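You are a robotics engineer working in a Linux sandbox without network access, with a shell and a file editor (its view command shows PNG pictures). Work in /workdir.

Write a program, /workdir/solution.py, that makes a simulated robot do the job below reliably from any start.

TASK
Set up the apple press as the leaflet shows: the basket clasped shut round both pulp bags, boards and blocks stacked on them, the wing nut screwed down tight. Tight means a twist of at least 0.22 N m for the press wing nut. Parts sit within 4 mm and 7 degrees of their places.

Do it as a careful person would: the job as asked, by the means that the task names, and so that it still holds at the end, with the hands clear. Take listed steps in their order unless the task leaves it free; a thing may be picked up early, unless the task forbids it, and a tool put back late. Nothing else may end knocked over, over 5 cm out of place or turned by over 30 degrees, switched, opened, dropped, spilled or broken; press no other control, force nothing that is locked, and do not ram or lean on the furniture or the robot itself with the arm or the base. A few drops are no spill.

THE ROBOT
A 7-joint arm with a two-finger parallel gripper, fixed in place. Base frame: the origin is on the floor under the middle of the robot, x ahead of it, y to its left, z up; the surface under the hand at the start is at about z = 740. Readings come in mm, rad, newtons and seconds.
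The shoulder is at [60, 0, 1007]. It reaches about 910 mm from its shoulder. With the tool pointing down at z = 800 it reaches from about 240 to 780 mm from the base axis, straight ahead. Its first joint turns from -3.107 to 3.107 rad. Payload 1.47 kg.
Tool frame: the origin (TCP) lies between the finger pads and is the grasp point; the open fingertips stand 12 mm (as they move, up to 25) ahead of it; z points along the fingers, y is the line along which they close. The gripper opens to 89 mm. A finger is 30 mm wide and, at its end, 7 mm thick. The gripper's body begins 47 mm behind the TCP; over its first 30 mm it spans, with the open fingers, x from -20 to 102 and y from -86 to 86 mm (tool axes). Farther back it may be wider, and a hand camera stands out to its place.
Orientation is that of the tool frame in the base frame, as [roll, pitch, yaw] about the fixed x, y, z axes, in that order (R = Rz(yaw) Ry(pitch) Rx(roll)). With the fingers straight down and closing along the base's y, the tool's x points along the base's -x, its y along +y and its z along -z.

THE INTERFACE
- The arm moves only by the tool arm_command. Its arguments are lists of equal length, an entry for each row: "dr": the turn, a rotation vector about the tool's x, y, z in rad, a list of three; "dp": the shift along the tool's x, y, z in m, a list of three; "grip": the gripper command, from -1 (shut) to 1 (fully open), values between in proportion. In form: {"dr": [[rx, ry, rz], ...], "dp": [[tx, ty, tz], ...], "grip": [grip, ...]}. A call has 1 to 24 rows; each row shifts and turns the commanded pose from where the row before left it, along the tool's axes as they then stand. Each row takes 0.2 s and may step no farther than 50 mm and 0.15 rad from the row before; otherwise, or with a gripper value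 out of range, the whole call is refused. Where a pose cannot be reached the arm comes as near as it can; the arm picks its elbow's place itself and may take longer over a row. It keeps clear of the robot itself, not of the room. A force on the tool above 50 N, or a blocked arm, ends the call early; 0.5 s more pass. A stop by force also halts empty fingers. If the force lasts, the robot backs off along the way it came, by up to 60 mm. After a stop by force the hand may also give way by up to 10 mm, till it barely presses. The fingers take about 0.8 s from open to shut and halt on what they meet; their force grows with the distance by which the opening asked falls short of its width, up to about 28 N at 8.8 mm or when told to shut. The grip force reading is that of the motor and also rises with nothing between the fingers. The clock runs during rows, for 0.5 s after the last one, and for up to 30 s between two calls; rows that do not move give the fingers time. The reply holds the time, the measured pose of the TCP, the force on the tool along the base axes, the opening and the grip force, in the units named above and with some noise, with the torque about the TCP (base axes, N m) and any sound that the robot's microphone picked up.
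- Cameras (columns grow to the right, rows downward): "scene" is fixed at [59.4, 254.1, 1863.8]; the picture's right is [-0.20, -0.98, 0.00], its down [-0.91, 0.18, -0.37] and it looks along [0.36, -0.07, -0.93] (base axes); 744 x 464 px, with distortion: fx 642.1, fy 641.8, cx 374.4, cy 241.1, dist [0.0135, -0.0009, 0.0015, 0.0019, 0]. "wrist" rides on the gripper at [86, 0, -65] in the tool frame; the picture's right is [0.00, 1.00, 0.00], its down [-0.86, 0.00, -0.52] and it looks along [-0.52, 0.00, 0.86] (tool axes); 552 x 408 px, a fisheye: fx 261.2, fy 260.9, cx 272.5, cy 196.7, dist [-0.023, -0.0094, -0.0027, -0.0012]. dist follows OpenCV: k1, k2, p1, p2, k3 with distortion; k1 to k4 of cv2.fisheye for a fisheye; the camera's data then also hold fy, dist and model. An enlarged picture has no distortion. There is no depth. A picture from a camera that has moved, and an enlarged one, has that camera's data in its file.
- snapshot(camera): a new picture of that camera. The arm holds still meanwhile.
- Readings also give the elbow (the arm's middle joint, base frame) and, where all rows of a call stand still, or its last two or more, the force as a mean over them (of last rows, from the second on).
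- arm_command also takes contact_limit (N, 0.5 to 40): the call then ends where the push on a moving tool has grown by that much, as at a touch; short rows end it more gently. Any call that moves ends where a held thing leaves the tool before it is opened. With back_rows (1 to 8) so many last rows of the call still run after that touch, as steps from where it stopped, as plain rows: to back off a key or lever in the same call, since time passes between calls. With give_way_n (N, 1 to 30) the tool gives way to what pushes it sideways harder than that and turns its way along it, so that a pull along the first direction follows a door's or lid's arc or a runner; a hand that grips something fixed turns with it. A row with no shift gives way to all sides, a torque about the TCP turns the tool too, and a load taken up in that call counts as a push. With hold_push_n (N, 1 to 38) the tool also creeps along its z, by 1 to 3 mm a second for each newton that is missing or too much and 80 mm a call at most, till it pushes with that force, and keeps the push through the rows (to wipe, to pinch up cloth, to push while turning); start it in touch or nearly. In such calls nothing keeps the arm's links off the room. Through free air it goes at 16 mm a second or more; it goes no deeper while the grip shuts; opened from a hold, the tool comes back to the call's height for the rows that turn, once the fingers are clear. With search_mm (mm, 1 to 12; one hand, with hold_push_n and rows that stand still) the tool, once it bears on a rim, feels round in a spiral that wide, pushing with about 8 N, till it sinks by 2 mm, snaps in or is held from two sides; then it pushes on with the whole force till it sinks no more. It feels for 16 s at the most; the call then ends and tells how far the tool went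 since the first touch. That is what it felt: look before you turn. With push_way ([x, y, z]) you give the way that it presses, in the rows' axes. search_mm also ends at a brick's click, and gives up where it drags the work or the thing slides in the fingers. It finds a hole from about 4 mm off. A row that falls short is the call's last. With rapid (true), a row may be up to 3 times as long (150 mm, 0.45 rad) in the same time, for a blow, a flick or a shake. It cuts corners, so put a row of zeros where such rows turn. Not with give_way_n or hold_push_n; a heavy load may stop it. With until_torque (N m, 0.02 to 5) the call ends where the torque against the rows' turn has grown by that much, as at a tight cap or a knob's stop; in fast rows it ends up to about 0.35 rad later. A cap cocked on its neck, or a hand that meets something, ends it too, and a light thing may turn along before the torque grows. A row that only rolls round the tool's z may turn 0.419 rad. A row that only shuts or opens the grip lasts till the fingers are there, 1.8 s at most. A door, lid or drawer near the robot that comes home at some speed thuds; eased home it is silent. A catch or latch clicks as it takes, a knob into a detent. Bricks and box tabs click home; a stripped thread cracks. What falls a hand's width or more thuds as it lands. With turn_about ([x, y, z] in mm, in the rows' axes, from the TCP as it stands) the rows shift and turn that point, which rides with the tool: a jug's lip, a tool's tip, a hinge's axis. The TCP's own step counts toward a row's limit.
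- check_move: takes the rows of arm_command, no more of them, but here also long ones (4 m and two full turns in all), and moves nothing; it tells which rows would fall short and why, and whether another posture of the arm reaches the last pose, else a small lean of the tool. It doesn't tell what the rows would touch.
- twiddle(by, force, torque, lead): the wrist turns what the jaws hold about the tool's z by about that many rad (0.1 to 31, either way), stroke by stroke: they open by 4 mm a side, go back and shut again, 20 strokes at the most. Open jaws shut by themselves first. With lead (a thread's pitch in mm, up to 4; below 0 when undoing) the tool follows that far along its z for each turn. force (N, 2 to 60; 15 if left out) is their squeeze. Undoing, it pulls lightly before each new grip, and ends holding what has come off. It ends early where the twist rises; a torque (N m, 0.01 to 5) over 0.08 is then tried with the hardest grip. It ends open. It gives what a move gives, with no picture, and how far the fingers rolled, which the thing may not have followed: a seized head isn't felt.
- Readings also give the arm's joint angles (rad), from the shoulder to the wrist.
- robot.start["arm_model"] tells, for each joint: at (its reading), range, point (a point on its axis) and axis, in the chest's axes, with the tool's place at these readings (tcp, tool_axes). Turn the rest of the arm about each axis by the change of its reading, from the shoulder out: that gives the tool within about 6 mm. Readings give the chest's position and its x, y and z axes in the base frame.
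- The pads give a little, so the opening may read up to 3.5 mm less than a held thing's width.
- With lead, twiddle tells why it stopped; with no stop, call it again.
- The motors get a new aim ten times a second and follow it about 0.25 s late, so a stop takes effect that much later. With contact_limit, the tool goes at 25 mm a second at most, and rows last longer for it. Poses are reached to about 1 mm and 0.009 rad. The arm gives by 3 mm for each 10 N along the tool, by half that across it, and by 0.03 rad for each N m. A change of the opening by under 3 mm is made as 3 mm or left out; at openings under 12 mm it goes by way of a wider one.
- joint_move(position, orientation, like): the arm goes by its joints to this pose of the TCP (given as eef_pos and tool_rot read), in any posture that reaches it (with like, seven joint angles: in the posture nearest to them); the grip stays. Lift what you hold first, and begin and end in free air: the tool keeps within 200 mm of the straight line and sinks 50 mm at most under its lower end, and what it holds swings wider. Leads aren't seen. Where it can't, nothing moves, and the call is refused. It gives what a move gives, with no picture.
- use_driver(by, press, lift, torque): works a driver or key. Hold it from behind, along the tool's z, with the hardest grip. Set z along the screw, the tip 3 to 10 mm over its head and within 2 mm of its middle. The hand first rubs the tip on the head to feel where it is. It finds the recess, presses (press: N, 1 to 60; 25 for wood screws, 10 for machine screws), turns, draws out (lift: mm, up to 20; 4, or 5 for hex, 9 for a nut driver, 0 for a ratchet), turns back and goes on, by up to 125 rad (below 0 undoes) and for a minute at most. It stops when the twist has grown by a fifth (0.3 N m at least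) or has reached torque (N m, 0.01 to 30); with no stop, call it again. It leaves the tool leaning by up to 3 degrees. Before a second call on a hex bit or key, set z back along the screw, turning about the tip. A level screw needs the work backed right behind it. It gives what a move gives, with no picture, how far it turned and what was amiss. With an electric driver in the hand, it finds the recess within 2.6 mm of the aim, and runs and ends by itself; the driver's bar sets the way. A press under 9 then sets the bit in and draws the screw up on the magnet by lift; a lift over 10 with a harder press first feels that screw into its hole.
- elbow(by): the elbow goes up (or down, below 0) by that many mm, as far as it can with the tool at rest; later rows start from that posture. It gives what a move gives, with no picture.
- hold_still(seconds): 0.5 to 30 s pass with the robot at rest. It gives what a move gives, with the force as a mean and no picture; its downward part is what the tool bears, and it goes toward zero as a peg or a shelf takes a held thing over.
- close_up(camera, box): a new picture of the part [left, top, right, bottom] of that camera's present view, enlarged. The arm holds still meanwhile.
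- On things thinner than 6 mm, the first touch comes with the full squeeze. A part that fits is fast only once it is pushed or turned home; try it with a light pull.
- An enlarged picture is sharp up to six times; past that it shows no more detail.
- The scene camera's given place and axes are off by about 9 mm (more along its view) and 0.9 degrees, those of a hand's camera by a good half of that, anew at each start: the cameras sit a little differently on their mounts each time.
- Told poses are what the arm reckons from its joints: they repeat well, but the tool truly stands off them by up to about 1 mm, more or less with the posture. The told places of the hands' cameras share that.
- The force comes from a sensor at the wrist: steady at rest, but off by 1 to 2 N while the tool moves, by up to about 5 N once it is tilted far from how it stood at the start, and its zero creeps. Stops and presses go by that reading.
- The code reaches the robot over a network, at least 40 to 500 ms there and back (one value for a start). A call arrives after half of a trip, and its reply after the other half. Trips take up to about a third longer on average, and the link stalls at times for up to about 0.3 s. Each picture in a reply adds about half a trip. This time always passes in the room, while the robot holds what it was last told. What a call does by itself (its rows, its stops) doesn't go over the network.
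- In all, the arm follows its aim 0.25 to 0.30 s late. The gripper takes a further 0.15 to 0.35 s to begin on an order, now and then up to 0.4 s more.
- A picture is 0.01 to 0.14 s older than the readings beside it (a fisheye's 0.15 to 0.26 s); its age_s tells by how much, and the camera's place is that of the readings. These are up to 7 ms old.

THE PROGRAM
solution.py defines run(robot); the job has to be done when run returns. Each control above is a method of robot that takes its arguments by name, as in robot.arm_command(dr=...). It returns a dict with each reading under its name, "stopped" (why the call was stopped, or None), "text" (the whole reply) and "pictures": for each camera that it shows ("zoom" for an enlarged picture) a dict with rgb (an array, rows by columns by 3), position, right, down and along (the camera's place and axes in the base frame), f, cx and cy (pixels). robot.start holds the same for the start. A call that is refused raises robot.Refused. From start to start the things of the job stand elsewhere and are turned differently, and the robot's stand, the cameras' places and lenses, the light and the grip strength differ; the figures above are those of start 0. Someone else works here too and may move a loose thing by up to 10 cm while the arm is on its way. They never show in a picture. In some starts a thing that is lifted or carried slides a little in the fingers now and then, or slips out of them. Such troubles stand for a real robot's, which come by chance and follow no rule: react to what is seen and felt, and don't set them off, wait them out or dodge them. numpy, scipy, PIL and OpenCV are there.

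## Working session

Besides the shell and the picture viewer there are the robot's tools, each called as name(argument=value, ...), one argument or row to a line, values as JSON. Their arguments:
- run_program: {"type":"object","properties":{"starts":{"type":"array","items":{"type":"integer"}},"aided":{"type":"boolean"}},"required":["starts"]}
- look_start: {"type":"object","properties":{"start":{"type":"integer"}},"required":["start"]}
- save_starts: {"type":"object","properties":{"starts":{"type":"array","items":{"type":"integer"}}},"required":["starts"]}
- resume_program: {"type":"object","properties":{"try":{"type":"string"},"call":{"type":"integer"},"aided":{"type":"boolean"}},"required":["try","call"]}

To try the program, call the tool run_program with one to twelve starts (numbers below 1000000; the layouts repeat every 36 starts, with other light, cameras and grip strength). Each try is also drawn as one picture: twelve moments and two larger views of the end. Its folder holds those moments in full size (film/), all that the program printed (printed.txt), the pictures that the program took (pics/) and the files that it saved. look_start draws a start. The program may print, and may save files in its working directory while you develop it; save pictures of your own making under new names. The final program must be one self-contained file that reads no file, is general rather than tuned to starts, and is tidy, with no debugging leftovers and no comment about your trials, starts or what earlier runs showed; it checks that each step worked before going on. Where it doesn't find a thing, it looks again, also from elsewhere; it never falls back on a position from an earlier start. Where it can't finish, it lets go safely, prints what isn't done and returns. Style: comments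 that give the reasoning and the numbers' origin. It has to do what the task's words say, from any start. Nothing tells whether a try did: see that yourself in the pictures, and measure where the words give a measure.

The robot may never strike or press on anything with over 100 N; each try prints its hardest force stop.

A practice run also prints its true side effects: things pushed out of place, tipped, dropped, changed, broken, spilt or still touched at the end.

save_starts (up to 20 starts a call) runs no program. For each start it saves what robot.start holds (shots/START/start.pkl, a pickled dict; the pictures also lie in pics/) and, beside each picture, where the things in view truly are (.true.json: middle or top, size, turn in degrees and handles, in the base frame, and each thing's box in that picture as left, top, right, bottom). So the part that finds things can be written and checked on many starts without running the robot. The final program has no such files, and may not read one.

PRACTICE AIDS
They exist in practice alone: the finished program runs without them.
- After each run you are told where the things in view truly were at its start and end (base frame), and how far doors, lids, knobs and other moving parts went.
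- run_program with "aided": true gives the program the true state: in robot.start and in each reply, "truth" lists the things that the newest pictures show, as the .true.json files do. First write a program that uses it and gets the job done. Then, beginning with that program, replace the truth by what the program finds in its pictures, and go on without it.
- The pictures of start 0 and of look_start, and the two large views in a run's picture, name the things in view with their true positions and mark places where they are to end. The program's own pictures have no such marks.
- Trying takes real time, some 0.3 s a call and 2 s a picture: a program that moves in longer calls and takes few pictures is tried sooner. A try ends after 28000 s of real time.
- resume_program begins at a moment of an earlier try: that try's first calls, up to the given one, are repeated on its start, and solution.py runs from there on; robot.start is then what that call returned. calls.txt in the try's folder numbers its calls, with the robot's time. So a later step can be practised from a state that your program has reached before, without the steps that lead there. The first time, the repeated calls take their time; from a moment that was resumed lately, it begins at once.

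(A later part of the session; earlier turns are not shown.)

View /workdir/runs/060_start112/film.png

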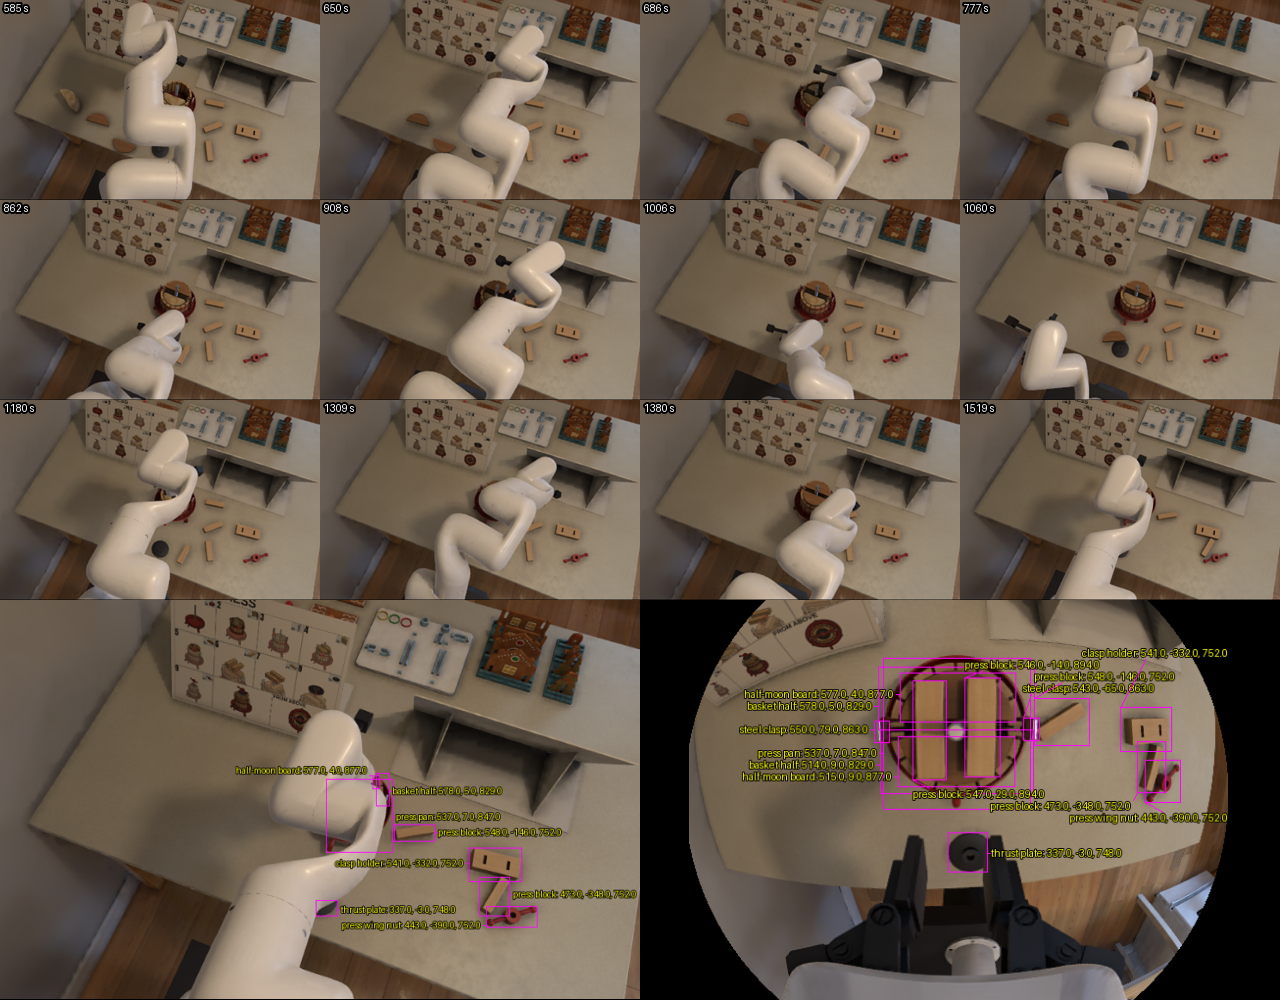

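```bash
cd /workdir; sed -n 62,82p runs/060_start112/log.txt | cut -c1-200; echo ...; awk '/== fetch drag board \[35/{p=1} p{print} /found board \[417/{p=0}' runs/060_start112/log.txt | cut -c1-130 | sed -n 9,32p
```

```text
    #20 err clasp [-0.   0.5  0.3] y-0.2 lean 0.6/0 pan [0.7 0.7 0.8] y0.4 lean 0.0/0
== fetch drag board [30.3 17.5  0. ] 5 cost 0.4 [90. 24.] [-37.7  19.4  41.1]
    989.1 [ 479.1    8.  1025.6] F [ 0.4 -0.1  0.3] T [2. 5. 2.] gap 0.0 q3,7 [-0.2  0.1]  
    994.6 [ 364.1   19.1 1001.5] F [ 0.8 -0.4  0.3] T [ 5. 10.  5.] gap 0.0 q3,7 [-0.7 -1.5]  
  press [547.    6.9 738.8] [ 0.3 -0.1 -1.1  0. ] 0.38 n343
sight board [362.7  35.9 746.3] [-2.3  2.5  0. ] 0.97 0.66
    #21 err board [-1.3  3.  -7.2] y-0.3 lean 0.0/17
    999.0 [342.   70.7 810.9] F [ 0.7 -0.5  0.5] T [8. 8. 5.] gap 0.0 q3,7 [-1.  -1.7]  
sight board [364.   34.9 746.3] [ 1.3 -1.1  0. ] 0.84 0.41
    #22 err board [ 0.1  1.9 -7.2] y1.4 lean 0.0/17
    1000.8 [342.6  69.7 810.9] F [ 0.5 -0.3  0.1] T [4. 6. 4.] gap 0.0 q3,7 [-1.  -1.8]  
    1004.5 [342.8  69.3 785.2] F [ 0.5 -0.7  0.5] T [7. 6. 4.] gap 0.0 q3,7 [-1.2 -1.9] stopped in row 15: the force on the tool changed by as much as was asked; the co 
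    1006.5 [342.9  69.9 783.8] F [-0.8 -0.6  4.8] T [ 6. 14.  3.] gap 0.0 q3,7 [-1.2 -1.9]  
    1008.8 [351.5  73.9 783.6] F [ 0.7 -0.5  1.3] T [ 4. 11.  5.] gap 0.0 q3,7 [-1.2 -1.9] stopped in row 8: the force on the tool passed its limit at 50 N (the readings a {'stops so far': '1, the har
    1009.9 [349.9  73.4 783.8] F [ 0.8 -0.5  0.5] T [6. 9. 4.] gap 0.0 q3,7 [-1.2 -1.9]  {'stops so far': '1, the hardest at 50 N'}
    1011.7 [350.   73.2 813.9] F [ 0.7 -0.7  0.1] T [9. 9. 4.] gap 0.0 q3,7 [-1.  -1.8]  {'stops so far': '1, the hardest at 50 N'}
    1018.1 [ 419.4   -5.9 1045.7] F [ 0.1 -0.3  0.1] T [6. 1. 0.] gap 0.0 q3,7 [0.  0.4]  {'stops so far': '1, the hardest at 50 N'}
    1020.8 [ 444.  -33. 1044.] F [ 0.3 -0.6  0.2] T [9. 1. 1.] gap 0.0 q3,7 [0.1 0.9]  {'stops so far': '1, the hardest at 50 N'}
    1023.2 [ 444.  -33. 1044.] F [ 0.2 -0.5  0.2] T [8. 1. 1.] gap 88.9 q3,7 [0.1 0.9]  {'stops so far': '1, the hardest at 50 N'}
    1028.2 [ 492.8   68.3 1031.1] F [ 0.2 -0.6  0.2] T [11.  0.  1.] gap 88.9 q3,7 [ 0.1 -0. ]  {'stops so far': '1, the hardest at 50 N'}
    1033.1 [ 415.8  150.5 1030.4] F [-0.1 -0.4  0.4] T [10. -3.  1.] gap 88.9 q3,7 [ 0.1 -1. ]  {'stops so far': '1, the hardest at 50 N'}
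...
    #42 err board [ 0.7 -0.2 -3.2] y-0.6 lean 0.0/7
    1141.1 [354.6  68.6 810.6] F [ 0.1 -0.5  0.7] T [10.  4.  1.] gap 0.0 q3,7 [0.8 1.8]  {'stops so far': '1, the hardest at 50 N
    1145.1 [354.8  69.  783.3] F [0.  0.2 1.4] T [ 8.  4. -1.] gap 0.0 q3,7 [0.9 2. ] stopped in row 16: the force on the tool cha
    1147.0 [355.6  69.  782.3] F [-0.9 -0.2  8.6] T [10.  6.  2.] gap 0.0 q3,7 [0.9 2. ]  {'stops so far': '1, the hardest at 50 N
    1150.0 [361.3  78.6 782.3] F [-1.7 -2.1  9.8] T [5. 7. 0.] gap 0.0 q3,7 [1.  2.1]  {'stops so far': '1, the hardest at 50 N'}
    1153.0 [367.1  90.1 782.1] F [-0.9 -1.4  6. ] T [8. 2. 4.] gap 0.0 q3,7 [1.  2.1]  {'stops so far': '1, the hardest at 50 N'}
    1156.0 [373.1 100.7 782.2] F [-0.2 -1.6  5.1] T [4. 3. 1.] gap 0.0 q3,7 [1.  2.2]  {'stops so far': '1, the hardest at 50 N'}
    1158.7 [378.1 109.7 782.3] F [-0.8 -1.5  5.5] T [4. 2. 0.] gap 0.0 q3,7 [1.  2.2]  {'stops so far': '1, the hardest at 50 N'}
    1161.1 [381.8 116.8 782.3] F [-0.7 -1.5  5.3] T [7. 3. 2.] gap 0.0 q3,7 [1.  2.3]  {'stops so far': '1, the hardest at 50 N'}
    1163.1 [384.  120.7 782.3] F [-0.8 -1.2  5. ] T [5. 1. 3.] gap 0.0 q3,7 [1.  2.3]  {'stops so far': '1, the hardest at 50 N'}
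    1164.8 [386.5 124.1 782.4] F [-1.2 -1.5  5.4] T [11.  2.  4.] gap 0.0 q3,7 [1.  2.3]  {'stops so far': '1, the hardest at 50 N
    1166.4 [387.1 126.6 782.3] F [-0.  -0.5  4.4] T [10.  1.  1.] gap 0.0 q3,7 [1.  2.3]  {'stops so far': '1, the hardest at 50 N
    1167.8 [387.8 127.1 782.2] F [-1.1 -1.3  5.4] T [5. 4. 2.] gap 0.0 q3,7 [1.  2.3]  {'stops so far': '1, the hardest at 50 N'}
    1169.1 [388.5 128.  782.3] F [-1.1 -1.4  5.4] T [8. 1. 4.] gap 0.0 q3,7 [1.  2.3]  {'stops so far': '1, the hardest at 50 N'}
    1170.5 [388.6 128.3 782.3] F [-0.5 -1.8  5.1] T [8. 1. 3.] gap 0.0 q3,7 [1.  2.3]  {'stops so far': '1, the hardest at 50 N'}
    1172.0 [389.2 130.3 782.4] F [-0.4 -1.8  4.7] T [10.  0.  3.] gap 0.0 q3,7 [1.  2.3]  {'stops so far': '1, the hardest at 50 N
    1173.2 [389.2 130.3 782.4] F [-0.3 -1.8  4.8] T [11.  1.  3.] gap 0.0 q3,7 [1.  2.3]  {'stops so far': '1, the hardest at 50 N
    1174.9 [388.6 130.1 811.1] F [-0.2 -0.3  0.8] T [ 9. -1.  3.] gap 0.0 q3,7 [1.  2.1]  {'stops so far': '1, the hardest at 50 N
    1180.1 [ 475.1   21.1 1044.4] F [ 0.1 -0.7  0.5] T [ 9. -1. -1.] gap 0.0 q3,7 [0.3 0.9]  {'stops so far': '1, the hardest at 5
    1182.5 [ 475.    21.1 1044.4] F [ 0.  -0.7  0.4] T [11. -1.  0.] gap 88.9 q3,7 [0.3 0.9]  {'stops so far': '1, the hardest at 
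    1187.4 [ 510.1  128.4 1031.5] F [ 0.2 -0.6  0.2] T [8. 2. 0.] gap 88.9 q3,7 [ 0.3 -0. ]  {'stops so far': '1, the hardest at 5
    1192.4 [ 422.7  199.6 1031.8] F [ 0.  -0.8  0.4] T [11.  0.  0.] gap 88.9 q3,7 [ 0.3 -1. ]  {'stops so far': '1, the hardest a
  press [547.1   7.6 739.5] [ 0.5  0.4 -0.3  0. ] 0.38 n976
  found board [417.2 107.2 746.3] -60 lean 0 [95.3 67.1] 1.42
```

```bash
cd /workdir; grep -h "^SLIP" runs/0[2-5]*/log.txt | awk '{print $2}' | sort | uniq -c; grep -l "^SLIP bag\|^SLIP basket\|^SLIP nut\|^SLIP plate" runs/0[2-5]*/log.txt | while read f; do echo $f $(grep "^SLIP" $f | tr '\n' ' ') $(tail -2 $(dirname $f)/printed.txt | cut -c1-60| tr '\n' ' '); done; ls runs | wc -l; sed -i 's/        for _ in range(12):\n            try/XX/' src/i_job.py; grep -n "range(12)" src/i_job.py
```

```text
      5 bag
      3 basket
     12 block
      8 board
      3 clasp
      6 nut
      1 plate
runs/024_start15/log.txt SLIP basket [239.5 629.1 810.5] SLIP clasp [280.1 436.1 836.3] FINAL half(-1,1,0,1d) clasp(0,0,0,1d) bag(-3,0,0,0d) board(1
runs/025_start18/log.txt SLIP basket [464.4 414.7 816.9] Not done: 1 x plate not in place Not done: 1 x nut not in place
runs/030_start18/log.txt SLIP basket [599.4 216.1 857.4] SLIP block [364.6 -9.1 773.4] SLIP nut [553.8 -4.8 776.2] FINAL half(0,1,0,1d) clasp(0,0,0,3d) bag(-1,-2,0,3d) board(1
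runs/033_start10/log.txt SLIP plate [394.1 134.8 777.7] FINAL half(0,1,0,0d) clasp(0,0,0,1d) bag(-3,0,0,-1d) board(-
runs/033_start5/log.txt SLIP bag [114.1 683.3 808. ] SLIP block [497.8 156.8 779.9] FINAL half(-1,1,0,1d) clasp(0,1,0,-1d) board(1,0,0,0d) half(
runs/036_start10/log.txt SLIP nut [ 458.2 -167. 775.4] FINAL half(0,1,0,0d) clasp(0,0,0,1d) board(-1,0,0,0d) half(0
runs/040_start21/log.txt SLIP nut [626.2 101.8 776.2] FINAL half(1,2,0,-1d) clasp(0,-1,0,-3d) bag(1,-1,0,0d) board
runs/042_start37/log.txt SLIP bag [184.3 829. 820.9] SLIP board [416.7 560.7 894.8] Not done: 1 x plate not in place Not done: 1 x nut not in place
runs/044_start44/log.txt SLIP nut [555.1 -45.6 866.5] FINAL half(1,1,0,0d) clasp(-1,1,0,-2d) bag(1,-1,0,-5d) board
runs/045_start38/log.txt SLIP bag [544.9 349.3 808.6] SLIP block [393. 14. 867.6] Not done: 1 x plate not in place Not done: 1 x nut not in place
runs/045_start48/log.txt SLIP bag [426.9 329.9 807.2] FINAL half(0,1,0,0d) clasp(-1,0,0,-1d) bag(-1,0,0,4d) board(
runs/045_start49/log.txt SLIP nut [ 461. -125.3 823.7] FINAL half(0,0,0,0d) clasp(0,1,0,1d) bag(2,2,0,0d) board(2,1
runs/045_start75/log.txt SLIP bag [630.4 347. 808.4] SLIP board [443.1 366.8 771.1] SLIP block [ 335.8 -141.1 779.1] FINAL half(1,1,0,-1d) clasp(0,0,0,0d) bag(2,0,0,-3d) board(1
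runs/049_start125/log.txt SLIP board [436.8 273.7 770.7] SLIP block [ 560. -125.3 911.4] SLIP nut [ 453.4 -268.3 776.2] FINAL half(0,1,0,0d) clasp(-1,-1,0,0d) bag(0,-1,0,1d) board(
146
626:        for _ in range(12):
```

```bash
cd /workdir && sed -n 605,660p src/i_job.py && cat dev/resume.txt && cat dev/build.py
```

```text
        else:
            if not any(self.pull_clear(thing) or self.fetch(thing) for thing in things):
                raise Unfinished(f"no way to take a {kind} was found")
            return False
        plan, k = min(plans, key=lambda entry: entry[0].cost)
        # Near the end of the arm's reach, only weak and slanting grasps also suit the seat. From a slant
        # of 22 degrees, which costs 3, the camera sees only the top of a bag and cannot tell how it leans.
        awkward = plan.cost > (2.9 if kind == "bag" else 4.3) - self.mishaps
        if awkward and norm((thing.middle - self.reach.shoulder)[:2]) > 680 and self.fetch(thing):
            return False
        LOG("==", kind, f"cost {plan.cost:.1f} drop {plan.drop:.0f}", np.degrees(heading(thing.T @ plan.grasp.T)), np.degrees(heading(plan.goal @ plan.grasp.T)), plan.grasp.T[:3, 3])  # build: drop
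        self.seat(thing, plan)
        del seats[k]
        self.forget(thing)
        self.press.append(thing)
        self.mishaps = 0
        return not seats

    def persist(self, task, *details):
        """Repeats a task till it tells that it is done, and recovers from what goes wrong meanwhile."""
        place = None
        for _ in range(12):
            try:
                if place is not None:
                    self.put_back()
                    self.let_go()
                    self.unwind()
                    self.search(place)
                    place = None
                if task(*details):
                    return
            except (Lost, Blocked) as trouble:
                LOG("LOST", getattr(trouble, "thing", self.pan).kind, repr(trouble))  # build: drop
                print(f"Trying again, since {trouble}.")
                self.mishaps += 1
                # What stands in the hand's way unforeseen is most likely the pan with its spindle.
                place = (trouble.thing if isinstance(trouble, Lost) else self.pan).middle
        raise Unfinished("too much went wrong in one step")

    def work(self):
        for kind, seats in self.steps:
            if not seats: continue  # build: drop
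            self.persist(self.fill, kind, seats)
            self.persist(self.review, kind)

    def leave(self):
        """Frees the hand without letting anything fall, and takes it up and away from the work."""
        with contextlib.suppress(Unfinished):
            self.put_back()
        if self.hold:
            self.arm.move(-300 * UP, step=4, contact_limit=4)
        if self.arm.grip < -0.99:
            self.let_go()
        with contextlib.suppress(Unfinished):
            self.travel(self.outlook(self.reach.bearing(self.arm.T[:3, 3]), 330, 0.3))

049_start112 313 board:plate:25:35 block:block:18:14 block:nut:20:12
"""python dev/build.py OUT : concatenates src/ into one file without the practice-only lines"""
import glob,re,sys,ast
HEAD='''"""Sets up an apple press as its leaflet shows.

The hand camera is calibrated on the fingers and on the press pan, and a sweep of the table finds the
parts by colour and by matching edge models. Then, in the leaflet's order, each part is looked at,
gripped, measured in the hand together with its seat, lowered by touch and inspected: basket halves,
clasps, pulp bags, boards, two layers of blocks, thrust plate and wing nut, which is tightened by its
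measured twist. A part that slips out or has been moved is searched for and taken again.

Lengths are in mm and angles in rad, unless said otherwise.
"""
'''
out=[]
for f in sorted(glob.glob('/workdir/src/?_*.py')):
    lines=[]
    for l in open(f).read().split('\n'):
        if l.endswith('# build: plain'): l=re.sub(r' as \w+:.*',':',l)
        elif l.endswith('# build: drop'):
            m=re.match(r'(.*\S); (TRUE|HOOK)\(.*',l)
            if m and not m.group(1).lstrip().startswith('LOG'): l=m.group(1)
            else: continue
        elif re.match(r'\s*(TRUE|HOOK|LOG)\(',l): raise SystemExit('unmarked: '+l)
        lines.append(l)
    out.append('\n'.join(lines).strip('\n'))
text=HEAD+'\n'+'\n\n\n'.join(out)+'\n'
assert not re.search(r'\b(LOG|TRUE|HOOK|KEEP|STATE|build:)',text),re.findall(r'.*\b(?:LOG|TRUE|HOOK|KEEP|STATE|build:).*',text)
ast.parse(text); open(sys.argv[1],'w').write(text); print(text.count('\n'),'lines, longest',max(map(len,text.split('\n'))))
```

```bash
cd /workdir && sed -i '626s/range(12)/range(16)/' src/i_job.py && sed -n 626p src/i_job.py && : > dev/resume.txt && python dev/build.py solution.py && awk 'length>120' solution.py; python dev/unused.py solution.py; cp solution.py tmp/final_v3.py; diff tmp/final_v2.py solution.py
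```

```text
        for _ in range(16):
2323 lines, longest 120
local leave_out clear 914
local leave_out clear 913
1006c1006
< def pick_out(chart, wanted, known, least=0.8):
---
> def pick_out(chart, wanted, known, least=0.8, beds=()):
1009a1010
>     They may also lie on top of beds, which are some of the known things.
1011c1012
<     rated = []
---
>     rated, apart = [], [other for other in known if other not in beds]
1016c1017
<             if views and not crowded(thing, known, 8) and contrast(thing, views, known) > 0.25:
---
>             if views and not crowded(thing, apart, 8) and contrast(thing, views, known) > 0.25:
1020c1021
<         if not crowded(thing, known + found, 3):
---
>         if not crowded(thing, apart + found, 3):
1246a1248,1251
>     def covered(self, place):
>         """Whether anything is on the table within 10 mm of a place, seen from above."""
>         return self.top[self._cells(place)] > self.table + 1
> 
1556,1557c1561,1562
<     def gather(self, views, kinds=tuple(COUNTS), least=0.8):
<         """Adds the missing parts of some kinds that the views show."""
---
>     def gather(self, views, kinds=tuple(COUNTS), doubtful=False):
>         """Adds the missing parts of some kinds that the views show; if doubtful, also faint or piled ones."""
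1563c1568
<         found = pick_out(chart, wanted, self.others(), least)
---
>         found = pick_out(chart, wanted, self.others(), *((0.6, self.loose) if doubtful else ()))
1596a1602,1606
>     def piled(self, thing):
>         """Whether a flat part seems to be inside another, so that one of them must have fallen onto the other."""
>         others = [other for other in self.loose if other is not thing]
>         return thing.kind in TOPS and not thing.holder and crowded(thing, others, 3)
> 
1608,1609c1618,1620
<         unseen = (fit.support < (0.25 if seen.kind == "clasp" else 0.45)
<                   and contrast(seen, [view], self.others(seen)) + 0.7 * fit.support < 0.85)
---
>         # A piled part lies askew, and matches less well.
>         unseen = (fit.support < (0.25 if seen.kind == "clasp" else 0.45) and
>                   contrast(seen, [view], self.others(seen)) + 0.7 * fit.support < (0.5 if self.piled(seen) else 0.85))
1713c1724
<         if thing.kind in TOPS and room_to_lift(thing.shape, thing.T, [self.pan.bulk], 1) < 1:
---
>         if self.piled(thing) or thing.kind in TOPS and room_to_lift(thing.shape, thing.T, [self.pan.bulk], 1) < 1:
1864,1867c1875,1876
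<             # With 6 N the fingertip holds better than the part's support. That takes 2 mm on steel and 4 on a bag.
<             for _ in range(3):
<                 if arm.move(-2 * UP, step=1, rest=2) or arm.force[2] - free[2] > 6:
<                     break
---
>             # 3 mm deeper it presses with about 6 N, and holds better than the part's support.
>             arm.move(-3 * UP, step=1, rest=2)
1868a1878
>             # The last strides are short, or else it would be tensed like a spring and jump by 5 mm.
1870c1880
<                 stride = min(norm(by) - gone, 12)
---
>                 stride = np.clip((norm(by) - gone) / 3, 1, 12)
1877c1887
<         """Drags a flat part out from under the pan or from between others; returns whether there was a way."""
---
>         """Drags a flat part from under the pan, or off or from between others; returns whether there was a way."""
1880c1890,1893
<         planner, shape, choice = self.planner(thing), thing.shape, self.varied(presses(thing, TOPS[thing.kind]))
---
>         planner, shape = self.planner(thing), thing.shape
>         # Pressed where it rests on another part, it might take that one along.
>         choice = [g._replace(cost=g.cost + 3 * planner.covered(apply(thing.T @ g.T, fingertip(0) * UP)))
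>                   for g in self.varied(presses(thing, TOPS[thing.kind]))]
2037c2050
<         for _ in range(4):
---
>         for _ in range(5):
2040,2041c2053,2054
<                 # A bag has play along the seam, and goes a little farther than asked once it slides.
<                 by, spots = -0.7 * off * thing.T[:3, 0], [(12 * np.sign(off), 32, HEIGHT["bag"])]
---
>                 # A bag has play along the seam. Pressed behind its middle, it slides rather than tips.
>                 by, spots = -off * thing.T[:3, 0], [(12 * np.sign(off), 32, HEIGHT["bag"])]
2237,2238c2250,2251
<             for kinds, least in ((COUNTS, 0.8), (("holder", kind) if kind == "clasp" else (kind,), 0.6)):
<                 self.gather(views, kinds, least)
---
>             for kinds, doubtful in ((COUNTS, False), (("holder", kind) if kind == "clasp" else (kind,), True)):
>                 self.gather(views, kinds, doubtful)
2266c2279
<         for _ in range(12):
---
>         for _ in range(16):
```

run_program(
  starts=[178,179,180,181,182,183,184,185,186,187],
  aided=false,
)

```text
start 178: the program ran to its end; ended at 422 s after 145 calls; force stops 0; side effects: none; picture: runs/061_start178/film.png
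truly, at the start (base frame, mm): press pan middle [551.0, 100.0, 847.0], turned -90.0 degrees; basket half middle [479.0, 374.0, 787.0], turned 93.0 degrees; steel clasp middle [552.0, -316.0, 769.0], turned -87.0 degrees; apple pulp bag middle [598.0, 494.0, 784.0], turned 171.0 degrees; half-moon board middle [361.0, 294.0, 747.0], turned -105.0 degrees; basket half middle [564.0, 327.0, 787.0], turned -87.0 degrees; steel clasp middle [554.0, -366.0, 769.0], turned -87.0 degrees; apple pulp bag middle [438.0, 600.0, 784.0], turned -91.0 degrees; half-moon board middle [319.0, 483.0, 747.0], turned 126.0 degrees; press block middle [482.0, -98.0, 750.0], turned -12.0 degrees; press block middle [605.0, -221.0, 750.0], turned -135.0 degrees; press block middle [366.0, -3.0, 750.0], turned 133.0 degrees; press block middle [409.0, -265.0, 750.0], turned 69.0 degrees; thrust plate middle [370.0, 177.0, 748.0], turned 76.0 degrees; press wing nut middle [367.0, -114.0, 752.0], turned 46.0 degrees
truly, at the end (base frame, mm): press pan middle [551.0, 100.0, 847.0], turned -90.0 degrees; basket half middle [593.0, 99.0, 829.0], turned -90.0 degrees; steel clasp middle [430.0, 91.0, 742.0], turned -89.0 degrees; apple pulp bag middle [598.0, 494.0, 784.0], turned 171.0 degrees; half-moon board middle [361.0, 294.0, 747.0], turned -105.0 degrees; basket half middle [528.0, 99.0, 829.0], turned 90.0 degrees; steel clasp middle [561.0, 171.0, 863.0], turned -90.0 degrees; apple pulp bag middle [438.0, 600.0, 784.0], turned -91.0 degrees; half-moon board middle [319.0, 483.0, 747.0], turned 126.0 degrees; press block middle [482.0, -98.0, 750.0], turned -12.0 degrees; press block middle [605.0, -221.0, 750.0], turned -135.0 degrees; press block middle [366.0, -3.0, 750.0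], turned 133.0 degrees; press block middle [409.0, -265.0, 750.0], turned 69.0 degrees; thrust plate middle [370.0, 177.0, 748.0], turned 76.0 degrees; press wing nut middle [367.0, -114.0, 752.0], turned 46.0 degrees
The clasp slipped out of the fingers.
Trying again, since the clasp was not where it was thought to be.
Stopped, since no way to take a clasp was found.
Not done: 1 x clasp not in place
Not done: 2 x bag not in place
Not done: 2 x board not in place
Not done: 2 x block not in place
Not done: 2 x block not in place
Not done: 1 x plate not in place
Not done: 1 x nut not in place

start 179: the program ran to its end; ended at 1585 s after 638 calls; force stops 0; side effects: none; picture: runs/061_start179/film.png
truly, at the start (base frame, mm): press pan middle [406.0, 334.0, 847.0], turned 135.0 degrees; basket half middle [259.0, 461.0, 787.0], turned -48.0 degrees; steel clasp middle [681.0, 142.0, 769.0], turned -37.0 degrees; apple pulp bag middle [2.0, 548.0, 784.0], turned 59.0 degrees; half-moon board middle [187.0, 382.0, 747.0], turned -176.0 degrees; basket half middle [296.0, 578.0, 787.0], turned 119.0 degrees; steel clasp middle [721.0, 113.0, 769.0], turned -37.0 degrees; apple pulp bag middle [172.0, 696.0, 784.0], turned -67.0 degrees; half-moon board middle [142.0, 593.0, 747.0], turned -50.0 degrees; press block middle [524.0, 49.0, 750.0], turned -169.0 degrees; press block middle [614.0, 351.0, 750.0], turned 119.0 degrees; press block middle [535.0, 417.0, 750.0], turned -60.0 degrees; press block middle [756.0, 28.0, 750.0], turned -176.0 degrees; thrust plate middle [480.0, 180.0, 748.0], turned -66.0 degrees; press wing nut middle [666.0, 248.0, 752.0], turned 58.0 degrees; clasp holder middle [700.0, 128.0, 752.0], turned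 -37.0 degrees
truly, at the end (base frame, mm): press pan middle [406.0, 334.0, 847.0], turned 135.0 degrees; basket half middle [423.0, 351.0, 829.0], turned -45.0 degrees; steel clasp middle [450.0, 277.0, 863.0], turned -43.0 degrees; half-moon board middle [423.0, 351.0, 877.0], turned -46.0 degrees; basket half middle [376.0, 304.0, 829.0], turned 135.0 degrees; steel clasp middle [349.0, 379.0, 863.0], turned -43.0 degrees; apple pulp bag middle [422.0, 349.0, 826.0], turned -45.0 degrees; half-moon board middle [376.0, 305.0, 877.0], turned 132.0 degrees; press block middle [415.0, 343.0, 914.0], turned -46.0 degrees; press block middle [385.0, 344.0, 894.0], turned 44.0 degrees; press block middle [415.0, 313.0, 894.0], turned 44.0 degrees; press block middle [385.0, 313.0, 914.0], turned 133.0 degrees; thrust plate middle [400.0, 328.0, 932.0], turned -120.0 degrees; press wing nut middle [400.0, 328.0, 952.0], turned 117.0 degrees
Trying again, since the board was not where it was thought to be.
Trying again, since the board was not where it was thought to be.
Trying again, since the board was not where it was thought to be.
The nut is tight, at 0.41 N m.

start 180: the program ran to its end; ended at 1711 s after 614 calls; force stops 0; side effects: none; picture: runs/061_start180/film.png
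truly, at the start (base frame, mm): press pan middle [499.0, 162.0, 847.0], turned -90.0 degrees; basket half middle [454.0, 396.0, 787.0], turned -87.0 degrees; steel clasp middle [521.0, -236.0, 769.0], turned -106.0 degrees; apple pulp bag middle [574.0, 514.0, 784.0], turned -21.0 degrees; half-moon board middle [298.0, 348.0, 747.0], turned -82.0 degrees; basket half middle [588.0, 367.0, 787.0], turned -86.0 degrees; steel clasp middle [507.0, -284.0, 769.0], turned -106.0 degrees; apple pulp bag middle [367.0, 399.0, 784.0], turned -90.0 degrees; half-moon board middle [415.0, 565.0, 747.0], turned 166.0 degrees; press block middle [409.0, -142.0, 750.0], turned 133.0 degrees; press block middle [455.0, 10.0, 750.0], turned 4.0 degrees; press block middle [385.0, -251.0, 750.0], turned -30.0 degrees; press block middle [442.0, -348.0, 750.0], turned -171.0 degrees; thrust plate middle [552.0, -118.0, 748.0], turned 98.0 degrees; press wing nut middle [334.0, -12.0, 752.0], turned 63.0 degrees; clasp holder middle [515.0, -258.0, 752.0], turned -106.0 degrees
truly, at the end (base frame, mm): press pan middle [499.0, 162.0, 847.0], turned -90.0 degrees; basket half middle [476.0, 162.0, 829.0], turned 90.0 degrees; steel clasp middle [509.0, 89.0, 863.0], turned -89.0 degrees; apple pulp bag middle [480.0, 161.0, 826.0], turned 89.0 degrees; half-moon board middle [540.0, 162.0, 877.0], turned -90.0 degrees; basket half middle [540.0, 162.0, 829.0], turned -90.0 degrees; steel clasp middle [507.0, 233.0, 863.0], turned 91.0 degrees; half-moon board middle [477.0, 161.0, 877.0], turned 90.0 degrees; press block middle [508.0, 183.0, 894.0], turned -179.0 degrees; press block middle [509.0, 142.0, 894.0], turned 0.0 degrees; press block middle [530.0, 164.0, 914.0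], turned 90.0 degrees; press block middle [487.0, 162.0, 914.0], turned -89.0 degrees; thrust plate middle [508.0, 161.0, 932.0], turned 7.0 degrees; press wing nut middle [508.0, 162.0, 952.0], turned -66.0 degrees
The nut is tight, at 0.36 N m.

start 181: the program ran to its end; ended at 1770 s after 677 calls; force stops 0; side effects: none; picture: runs/061_start181/film.png
truly, at the start (base frame, mm): press pan middle [389.0, 531.0, 847.0], turned -45.0 degrees; basket half middle [189.0, 625.0, 787.0], turned -29.0 degrees; steel clasp middle [615.0, 281.0, 769.0], turned -27.0 degrees; apple pulp bag middle [173.0, 824.0, 784.0], turned 51.0 degrees; half-moon board middle [257.0, 368.0, 747.0], turned -38.0 degrees; basket half middle [248.0, 716.0, 787.0], turned -40.0 degrees; steel clasp middle [660.0, 258.0, 769.0], turned -27.0 degrees; apple pulp bag middle [31.0, 661.0, 784.0], turned 58.0 degrees; half-moon board middle [85.0, 540.0, 747.0], turned 154.0 degrees; press block middle [591.0, 168.0, 750.0], turned -126.0 degrees; press block middle [546.0, 327.0, 750.0], turned -117.0 degrees; press block middle [339.0, 391.0, 750.0], turned -45.0 degrees; press block middle [731.0, 154.0, 750.0], turned 122.0 degrees; thrust plate middle [538.0, 441.0, 748.0], turned 121.0 degrees; press wing nut middle [412.0, 245.0, 752.0], turned 99.0 degrees
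truly, at the end (base frame, mm): press pan middle [328.0, 503.0, 847.0], turned -48.0 degrees; basket half middle [358.0, 531.0, 829.0], turned -48.0 degrees; steel clasp middle [287.0, 562.0, 863.0], turned 135.0 degrees; apple pulp bag middle [313.0, 490.0, 826.0], turned 132.0 degrees; half-moon board middle [358.0, 531.0, 877.0], turned -48.0 degrees; basket half middle [311.0, 486.0, 829.0], turned 132.0 degrees; steel clasp middle [383.0, 456.0, 863.0], turned -48.0 degrees; apple pulp bag middle [356.0, 529.0, 826.0], turned -50.0 degrees; half-moon board middle [311.0, 487.0, 877.0], turned 132.0 degrees; press block middle [320.0, 524.0, 894.0], turned -139.0 degrees; press block middle [349.0, 493.0, 894.0], turned -139.0 degrees; press block middle [319.0, 495.0, 914.0], turned 132.0 degrees; press block middle [351.0, 522.0, 914.0], turned -48.0 degrees; thrust plate middle [335.0, 510.0, 932.0], turned 71.0 degrees; press wing nut middle [335.0, 509.0, 952.0], turned 157.0 degrees
Trying again, since the block was not where it was thought to be.
Trying again, since the hand found no free way.
Trying again, since the hand found no free way.
Trying again, since the hand found no free way.
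Trying again, since the hand found no free way.
The nut is tight, at 0.37 N m.

start 182: the program ran to its end; ended at 1605 s after 591 calls; force stops 0; side effects: none; picture: runs/061_start182/film.png
truly, at the start (base frame, mm): press pan middle [551.0, 0.0, 847.0], turned -90.0 degrees; basket half middle [485.0, 190.0, 787.0], turned -89.0 degrees; steel clasp middle [585.0, -373.0, 769.0], turned -111.0 degrees; apple pulp bag middle [600.0, 387.0, 784.0], turned -112.0 degrees; half-moon board middle [384.0, 167.0, 747.0], turned 45.0 degrees; basket half middle [606.0, 198.0, 787.0], turned -57.0 degrees; steel clasp middle [567.0, -419.0, 769.0], turned -111.0 degrees; apple pulp bag middle [497.0, 415.0, 784.0], turned 79.0 degrees; half-moon board middle [366.0, 316.0, 747.0], turned -140.0 degrees; press block middle [387.0, 45.0, 750.0], turned 0.0 degrees; press block middle [459.0, -344.0, 750.0], turned -69.0 degrees; press block middle [364.0, -85.0, 750.0], turned 98.0 degrees; press block middle [575.0, -147.0, 750.0], turned -171.0 degrees; thrust plate middle [459.0, -227.0, 748.0], turned -131.0 degrees; press wing nut middle [389.0, -393.0, 752.0], turned -98.0 degrees; leaflet middle [771.0, -260.0, 873.0], turned 90.0 degrees
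truly, at the end (base frame, mm): press pan middle [551.0, 0.0, 847.0], turned -90.0 degrees; basket half middle [528.0, -1.0, 829.0], turned 90.0 degrees; steel clasp middle [560.0, -72.0, 863.0], turned 90.0 degrees; half-moon board middle [591.0, -2.0, 877.0], turned -90.0 degrees; basket half middle [592.0, -1.0, 829.0], turned -90.0 degrees; steel clasp middle [560.0, 70.0, 863.0], turned -90.0 degrees; apple pulp bag middle [532.0, -1.0, 826.0], turned 86.0 degrees; half-moon board middle [530.0, -2.0, 877.0], turned 90.0 degrees; press block middle [559.0, 21.0, 894.0], turned 0.0 degrees; press block middle [538.0, 0.0, 914.0], turned -91.0 degrees; press block middle [581.0, -1.0, 914.0], turned -91.0 degrees; press block middle [560.0, -20.0, 894.0], turned 180.0 degrees; thrust plate middle [560.0, -1.0, 932.0], turned 134.0 degrees; press wing nut middle [560.0, 0.0, 952.0], turned 63.0 degrees
Trying again, since the board was not where it was thought to be.
The block slipped out of the fingers.
Trying again, since the block was not where it was thought to be.
The nut is tight, at 0.38 N m.

start 183: the program ran to its end; ended at 1501 s after 557 calls; force stops 0; side effects: none; picture: runs/061_start183/film.png
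truly, at the start (base frame, mm): press pan middle [542.0, 55.0, 847.0], turned -91.0 degrees; basket half middle [371.0, 253.0, 787.0], turned -95.0 degrees; steel clasp middle [531.0, -367.0, 769.0], turned -95.0 degrees; apple pulp bag middle [604.0, 465.0, 784.0], turned -132.0 degrees; half-moon board middle [324.0, 40.0, 747.0], turned -78.0 degrees; basket half middle [514.0, 284.0, 787.0], turned -70.0 degrees; steel clasp middle [526.0, -417.0, 769.0], turned -95.0 degrees; apple pulp bag middle [489.0, 476.0, 784.0], turned -96.0 degrees; half-moon board middle [348.0, 460.0, 747.0], turned 54.0 degrees; press block middle [591.0, -165.0, 750.0], turned -67.0 degrees; press block middle [399.0, -35.0, 750.0], turned -85.0 degrees; press block middle [335.0, -140.0, 750.0], turned -67.0 degrees; press block middle [378.0, -426.0, 750.0], turned 68.0 degrees; thrust plate middle [484.0, -157.0, 748.0], turned 161.0 degrees; press wing nut middle [365.0, -276.0, 752.0], turned -13.0 degrees; clasp holder middle [529.0, -391.0, 752.0], turned -95.0 degrees
truly, at the end (base frame, mm): press pan middle [542.0, 55.0, 847.0], turned -91.0 degrees; basket half middle [583.0, 54.0, 829.0], turned -92.0 degrees; steel clasp middle [549.0, -16.0, 863.0], turned 88.0 degrees; apple pulp bag middle [582.0, 55.0, 826.0], turned -90.0 degrees; half-moon board middle [518.0, 56.0, 877.0], turned 89.0 degrees; basket half middle [518.0, 56.0, 829.0], turned 89.0 degrees; steel clasp middle [553.0, 127.0, 863.0], turned 89.0 degrees; apple pulp bag middle [521.0, 57.0, 826.0], turned 89.0 degrees; half-moon board middle [583.0, 55.0, 877.0], turned -91.0 degrees; press block middle [550.0, 34.0, 894.0], turned 179.0 degrees; press block middle [552.0, 76.0, 894.0], turned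 177.0 degrees; press block middle [530.0, 56.0, 914.0], turned -92.0 degrees; press block middle [571.0, 56.0, 914.0], turned -91.0 degrees; thrust plate middle [551.0, 56.0, 932.0], turned -114.0 degrees; press wing nut middle [551.0, 55.0, 952.0], turned 99.0 degrees
The clasp slipped out of the fingers.
Trying again, since the clasp was not where it was thought to be.
The board slipped out of the fingers.
Trying again, since the board was not where it was thought to be.
The nut is tight, at 0.42 N m.

start 184: the program ran to its end; ended at 1479 s after 560 calls; force stops 0; side effects: none; picture: runs/061_start184/film.png
truly, at the start (base frame, mm): press pan middle [537.0, 7.0, 847.0], turned -94.0 degrees; basket half middle [448.0, 201.0, 787.0], turned -85.0 degrees; steel clasp middle [538.0, -308.0, 769.0], turned -85.0 degrees; apple pulp bag middle [507.0, 426.0, 784.0], turned 81.0 degrees; half-moon board middle [287.0, 148.0, 747.0], turned 91.0 degrees; basket half middle [555.0, 258.0, 787.0], turned -73.0 degrees; steel clasp middle [543.0, -358.0, 769.0], turned -85.0 degrees; apple pulp bag middle [396.0, 439.0, 784.0], turned -123.0 degrees; half-moon board middle [367.0, 300.0, 747.0], turned -85.0 degrees; press block middle [508.0, -184.0, 750.0], turned 132.0 degrees; press block middle [351.0, -104.0, 750.0], turned -9.0 degrees; press block middle [401.0, -199.0, 750.0], turned 23.0 degrees; press block middle [619.0, -161.0, 750.0], turned -82.0 degrees; thrust plate middle [337.0, -3.0, 748.0], turned 84.0 degrees; press wing nut middle [443.0, -390.0, 752.0], turned 128.0 degrees; clasp holder middle [541.0, -332.0, 752.0], turned -85.0 degrees
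truly, at the end (base frame, mm): press pan middle [537.0, 7.0, 847.0], turned -94.0 degrees; basket half middle [514.0, 8.0, 829.0], turned 87.0 degrees; steel clasp middle [542.0, -65.0, 863.0], turned -94.0 degrees; apple pulp bag middle [518.0, 9.0, 826.0], turned 87.0 degrees; half-moon board middle [515.0, 8.0, 877.0], turned 86.0 degrees; basket half middle [578.0, 5.0, 829.0], turned -93.0 degrees; steel clasp middle [550.0, 78.0, 863.0], turned -93.0 degrees; apple pulp bag middle [577.0, 6.0, 826.0], turned -95.0 degrees; half-moon board middle [578.0, 5.0, 877.0], turned -93.0 degrees; press block middle [545.0, -14.0, 894.0], turned 176.0 degrees; press block middle [525.0, 8.0, 914.0], turned 86.0 degrees; press block middle [566.0, 5.0, 914.0], turned 86.0 degrees; press block middle [548.0, 28.0, 894.0], turned 175.0 degrees; thrust plate middle [546.0, 7.0, 932.0], turned 169.0 degrees; press wing nut middle [546.0, 7.0, 952.0], turned -100.0 degrees
The bag slipped out of the fingers.
Trying again, since the bag was not where it was thought to be.
The nut is tight, at 0.41 N m.

start 185: the program ran to its end; ended at 1480 s after 573 calls; force stops 0; side effects: none; picture: runs/061_start185/film.png
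truly, at the start (base frame, mm): press pan middle [410.0, 428.0, 847.0], turned -135.0 degrees; basket half middle [180.0, 512.0, 787.0], turned -39.0 degrees; steel clasp middle [682.0, 255.0, 769.0], turned -62.0 degrees; apple pulp bag middle [83.0, 823.0, 784.0], turned 25.0 degrees; half-moon board middle [161.0, 399.0, 747.0], turned -29.0 degrees; basket half middle [271.0, 652.0, 787.0], turned 117.0 degrees; steel clasp middle [706.0, 211.0, 769.0], turned -62.0 degrees; apple pulp bag middle [106.0, 672.0, 784.0], turned -126.0 degrees; half-moon board middle [-18.0, 581.0, 747.0], turned 75.0 degrees; press block middle [413.0, 238.0, 750.0], turned -136.0 degrees; press block middle [498.0, 158.0, 750.0], turned -22.0 degrees; press block middle [622.0, 107.0, 750.0], turned 124.0 degrees; press block middle [836.0, 125.0, 750.0], turned -179.0 degrees; thrust plate middle [530.0, 294.0, 748.0], turned -102.0 degrees; press wing nut middle [273.0, 264.0, 752.0], turned 156.0 degrees
truly, at the end (base frame, mm): press pan middle [410.0, 428.0, 847.0], turned -135.0 degrees; basket half middle [393.0, 445.0, 829.0], turned 45.0 degrees; steel clasp middle [365.0, 371.0, 863.0], turned 46.0 degrees; apple pulp bag middle [395.0, 443.0, 826.0], turned 46.0 degrees; half-moon board middle [394.0, 444.0, 877.0], turned 45.0 degrees; basket half middle [439.0, 399.0, 829.0], turned -135.0 degrees; steel clasp middle [467.0, 473.0, 863.0], turned 45.0 degrees; apple pulp bag middle [439.0, 400.0, 826.0], turned -136.0 degrees; half-moon board middle [439.0, 401.0, 877.0], turned -135.0 degrees; press block middle [436.0, 437.0, 894.0], turned 131.0 degrees; press block middle [402.0, 405.0, 894.0], turned 134.0 degrees; press block middle [402.0, 437.0, 914.0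], turned -137.0 degrees; press block middle [432.0, 407.0, 914.0], turned -137.0 degrees; thrust plate middle [417.0, 422.0, 932.0], turned -62.0 degrees; press wing nut middle [416.0, 422.0, 952.0], turned -78.0 degrees
Trying again, since the nut was not where it was thought to be.
The nut is tight, at 0.37 N m.

start 186: the program ran to its end; ended at 1597 s after 597 calls; force stops 0; side effects: none; picture: runs/061_start186/film.png
truly, at the start (base frame, mm): press pan middle [477.0, 438.0, 847.0], turned -47.0 degrees; basket half middle [281.0, 516.0, 787.0], turned -54.0 degrees; steel clasp middle [686.0, 125.0, 769.0], turned -12.0 degrees; apple pulp bag middle [251.0, 708.0, 784.0], turned 57.0 degrees; half-moon board middle [171.0, 471.0, 747.0], turned -66.0 degrees; basket half middle [385.0, 622.0, 787.0], turned -23.0 degrees; steel clasp middle [735.0, 115.0, 769.0], turned -12.0 degrees; apple pulp bag middle [141.0, 648.0, 784.0], turned -54.0 degrees; half-moon board middle [20.0, 674.0, 747.0], turned 59.0 degrees; press block middle [570.0, 311.0, 750.0], turned -64.0 degrees; press block middle [652.0, 228.0, 750.0], turned 175.0 degrees; press block middle [520.0, 230.0, 750.0], turned 98.0 degrees; press block middle [788.0, 183.0, 750.0], turned -29.0 degrees; thrust plate middle [354.0, 302.0, 748.0], turned 35.0 degrees; press wing nut middle [597.0, 55.0, 752.0], turned 127.0 degrees
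truly, at the end (base frame, mm): press pan middle [477.0, 438.0, 847.0], turned -47.0 degrees; basket half middle [460.0, 423.0, 829.0], turned 132.0 degrees; steel clasp middle [436.0, 497.0, 863.0], turned 130.0 degrees; apple pulp bag middle [463.0, 425.0, 826.0], turned 133.0 degrees; half-moon board middle [507.0, 465.0, 877.0], turned -46.0 degrees; basket half middle [508.0, 465.0, 829.0], turned -48.0 degrees; steel clasp middle [533.0, 391.0, 863.0], turned 131.0 degrees; apple pulp bag middle [508.0, 465.0, 826.0], turned -47.0 degrees; half-moon board middle [460.0, 424.0, 877.0], turned 132.0 degrees; press block middle [498.0, 429.0, 894.0], turned 43.0 degrees; press block middle [500.0, 458.0, 914.0], turned 133.0 degrees; press block middle [469.0, 461.0, 894.0], turned -137.0 degrees; press block middle [466.0, 430.0, 914.0], turned 133.0 degrees; thrust plate middle [484.0, 444.0, 932.0], turned -12.0 degrees; press wing nut middle [484.0, 444.0, 952.0], turned -45.0 degrees
The board slipped out of the fingers.
Trying again, since the board was not where it was thought to be.
The nut is tight, at 0.61 N m.

start 187: the program ran to its end; ended at 1344 s after 534 calls; force stops 0; side effects: none; picture: runs/061_start187/film.png
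truly, at the start (base frame, mm): press pan middle [551.0, -50.0, 847.0], turned -90.0 degrees; basket half middle [407.0, 104.0, 787.0], turned 7.0 degrees; steel clasp middle [545.0, -467.0, 769.0], turned -56.0 degrees; apple pulp bag middle [619.0, 352.0, 784.0], turned -135.0 degrees; half-moon board middle [375.0, 250.0, 747.0], turned -69.0 degrees; basket half middle [605.0, 192.0, 787.0], turned 84.0 degrees; steel clasp middle [573.0, -508.0, 769.0], turned -56.0 degrees; apple pulp bag middle [509.0, 350.0, 784.0], turned -98.0 degrees; half-moon board middle [334.0, 394.0, 747.0], turned -113.0 degrees; press block middle [302.0, -1.0, 750.0], turned 51.0 degrees; press block middle [542.0, -247.0, 750.0], turned 77.0 degrees; press block middle [374.0, -57.0, 750.0], turned -91.0 degrees; press block middle [591.0, -357.0, 750.0], turned 55.0 degrees; thrust plate middle [364.0, -212.0, 748.0], turned 37.0 degrees; press wing nut middle [368.0, -387.0, 752.0], turned 35.0 degrees
truly, at the end (base frame, mm): press pan middle [551.0, -50.0, 847.0], turned -90.0 degrees; basket half middle [593.0, -51.0, 829.0], turned -91.0 degrees; steel clasp middle [559.0, -123.0, 863.0], turned 88.0 degrees; apple pulp bag middle [530.0, -48.0, 826.0], turned 88.0 degrees; half-moon board middle [528.0, -51.0, 877.0], turned 90.0 degrees; basket half middle [528.0, -50.0, 829.0], turned 89.0 degrees; steel clasp middle [561.0, 21.0, 863.0], turned -93.0 degrees; apple pulp bag middle [592.0, -51.0, 826.0], turned -92.0 degrees; half-moon board middle [593.0, -52.0, 877.0], turned -91.0 degrees; press block middle [561.0, -29.0, 894.0], turned 180.0 degrees; press block middle [561.0, -71.0, 894.0], turned -2.0 degrees; press block middle [581.0, -52.0, 914.0],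 turned -91.0 degrees; press block middle [541.0, -49.0, 914.0], turned -92.0 degrees; thrust plate middle [561.0, -51.0, 932.0], turned -57.0 degrees; press wing nut middle [560.0, -50.0, 952.0], turned 66.0 degrees
Trying again, since the block was not where it was thought to be.
The nut is tight, at 0.41 N m.
```

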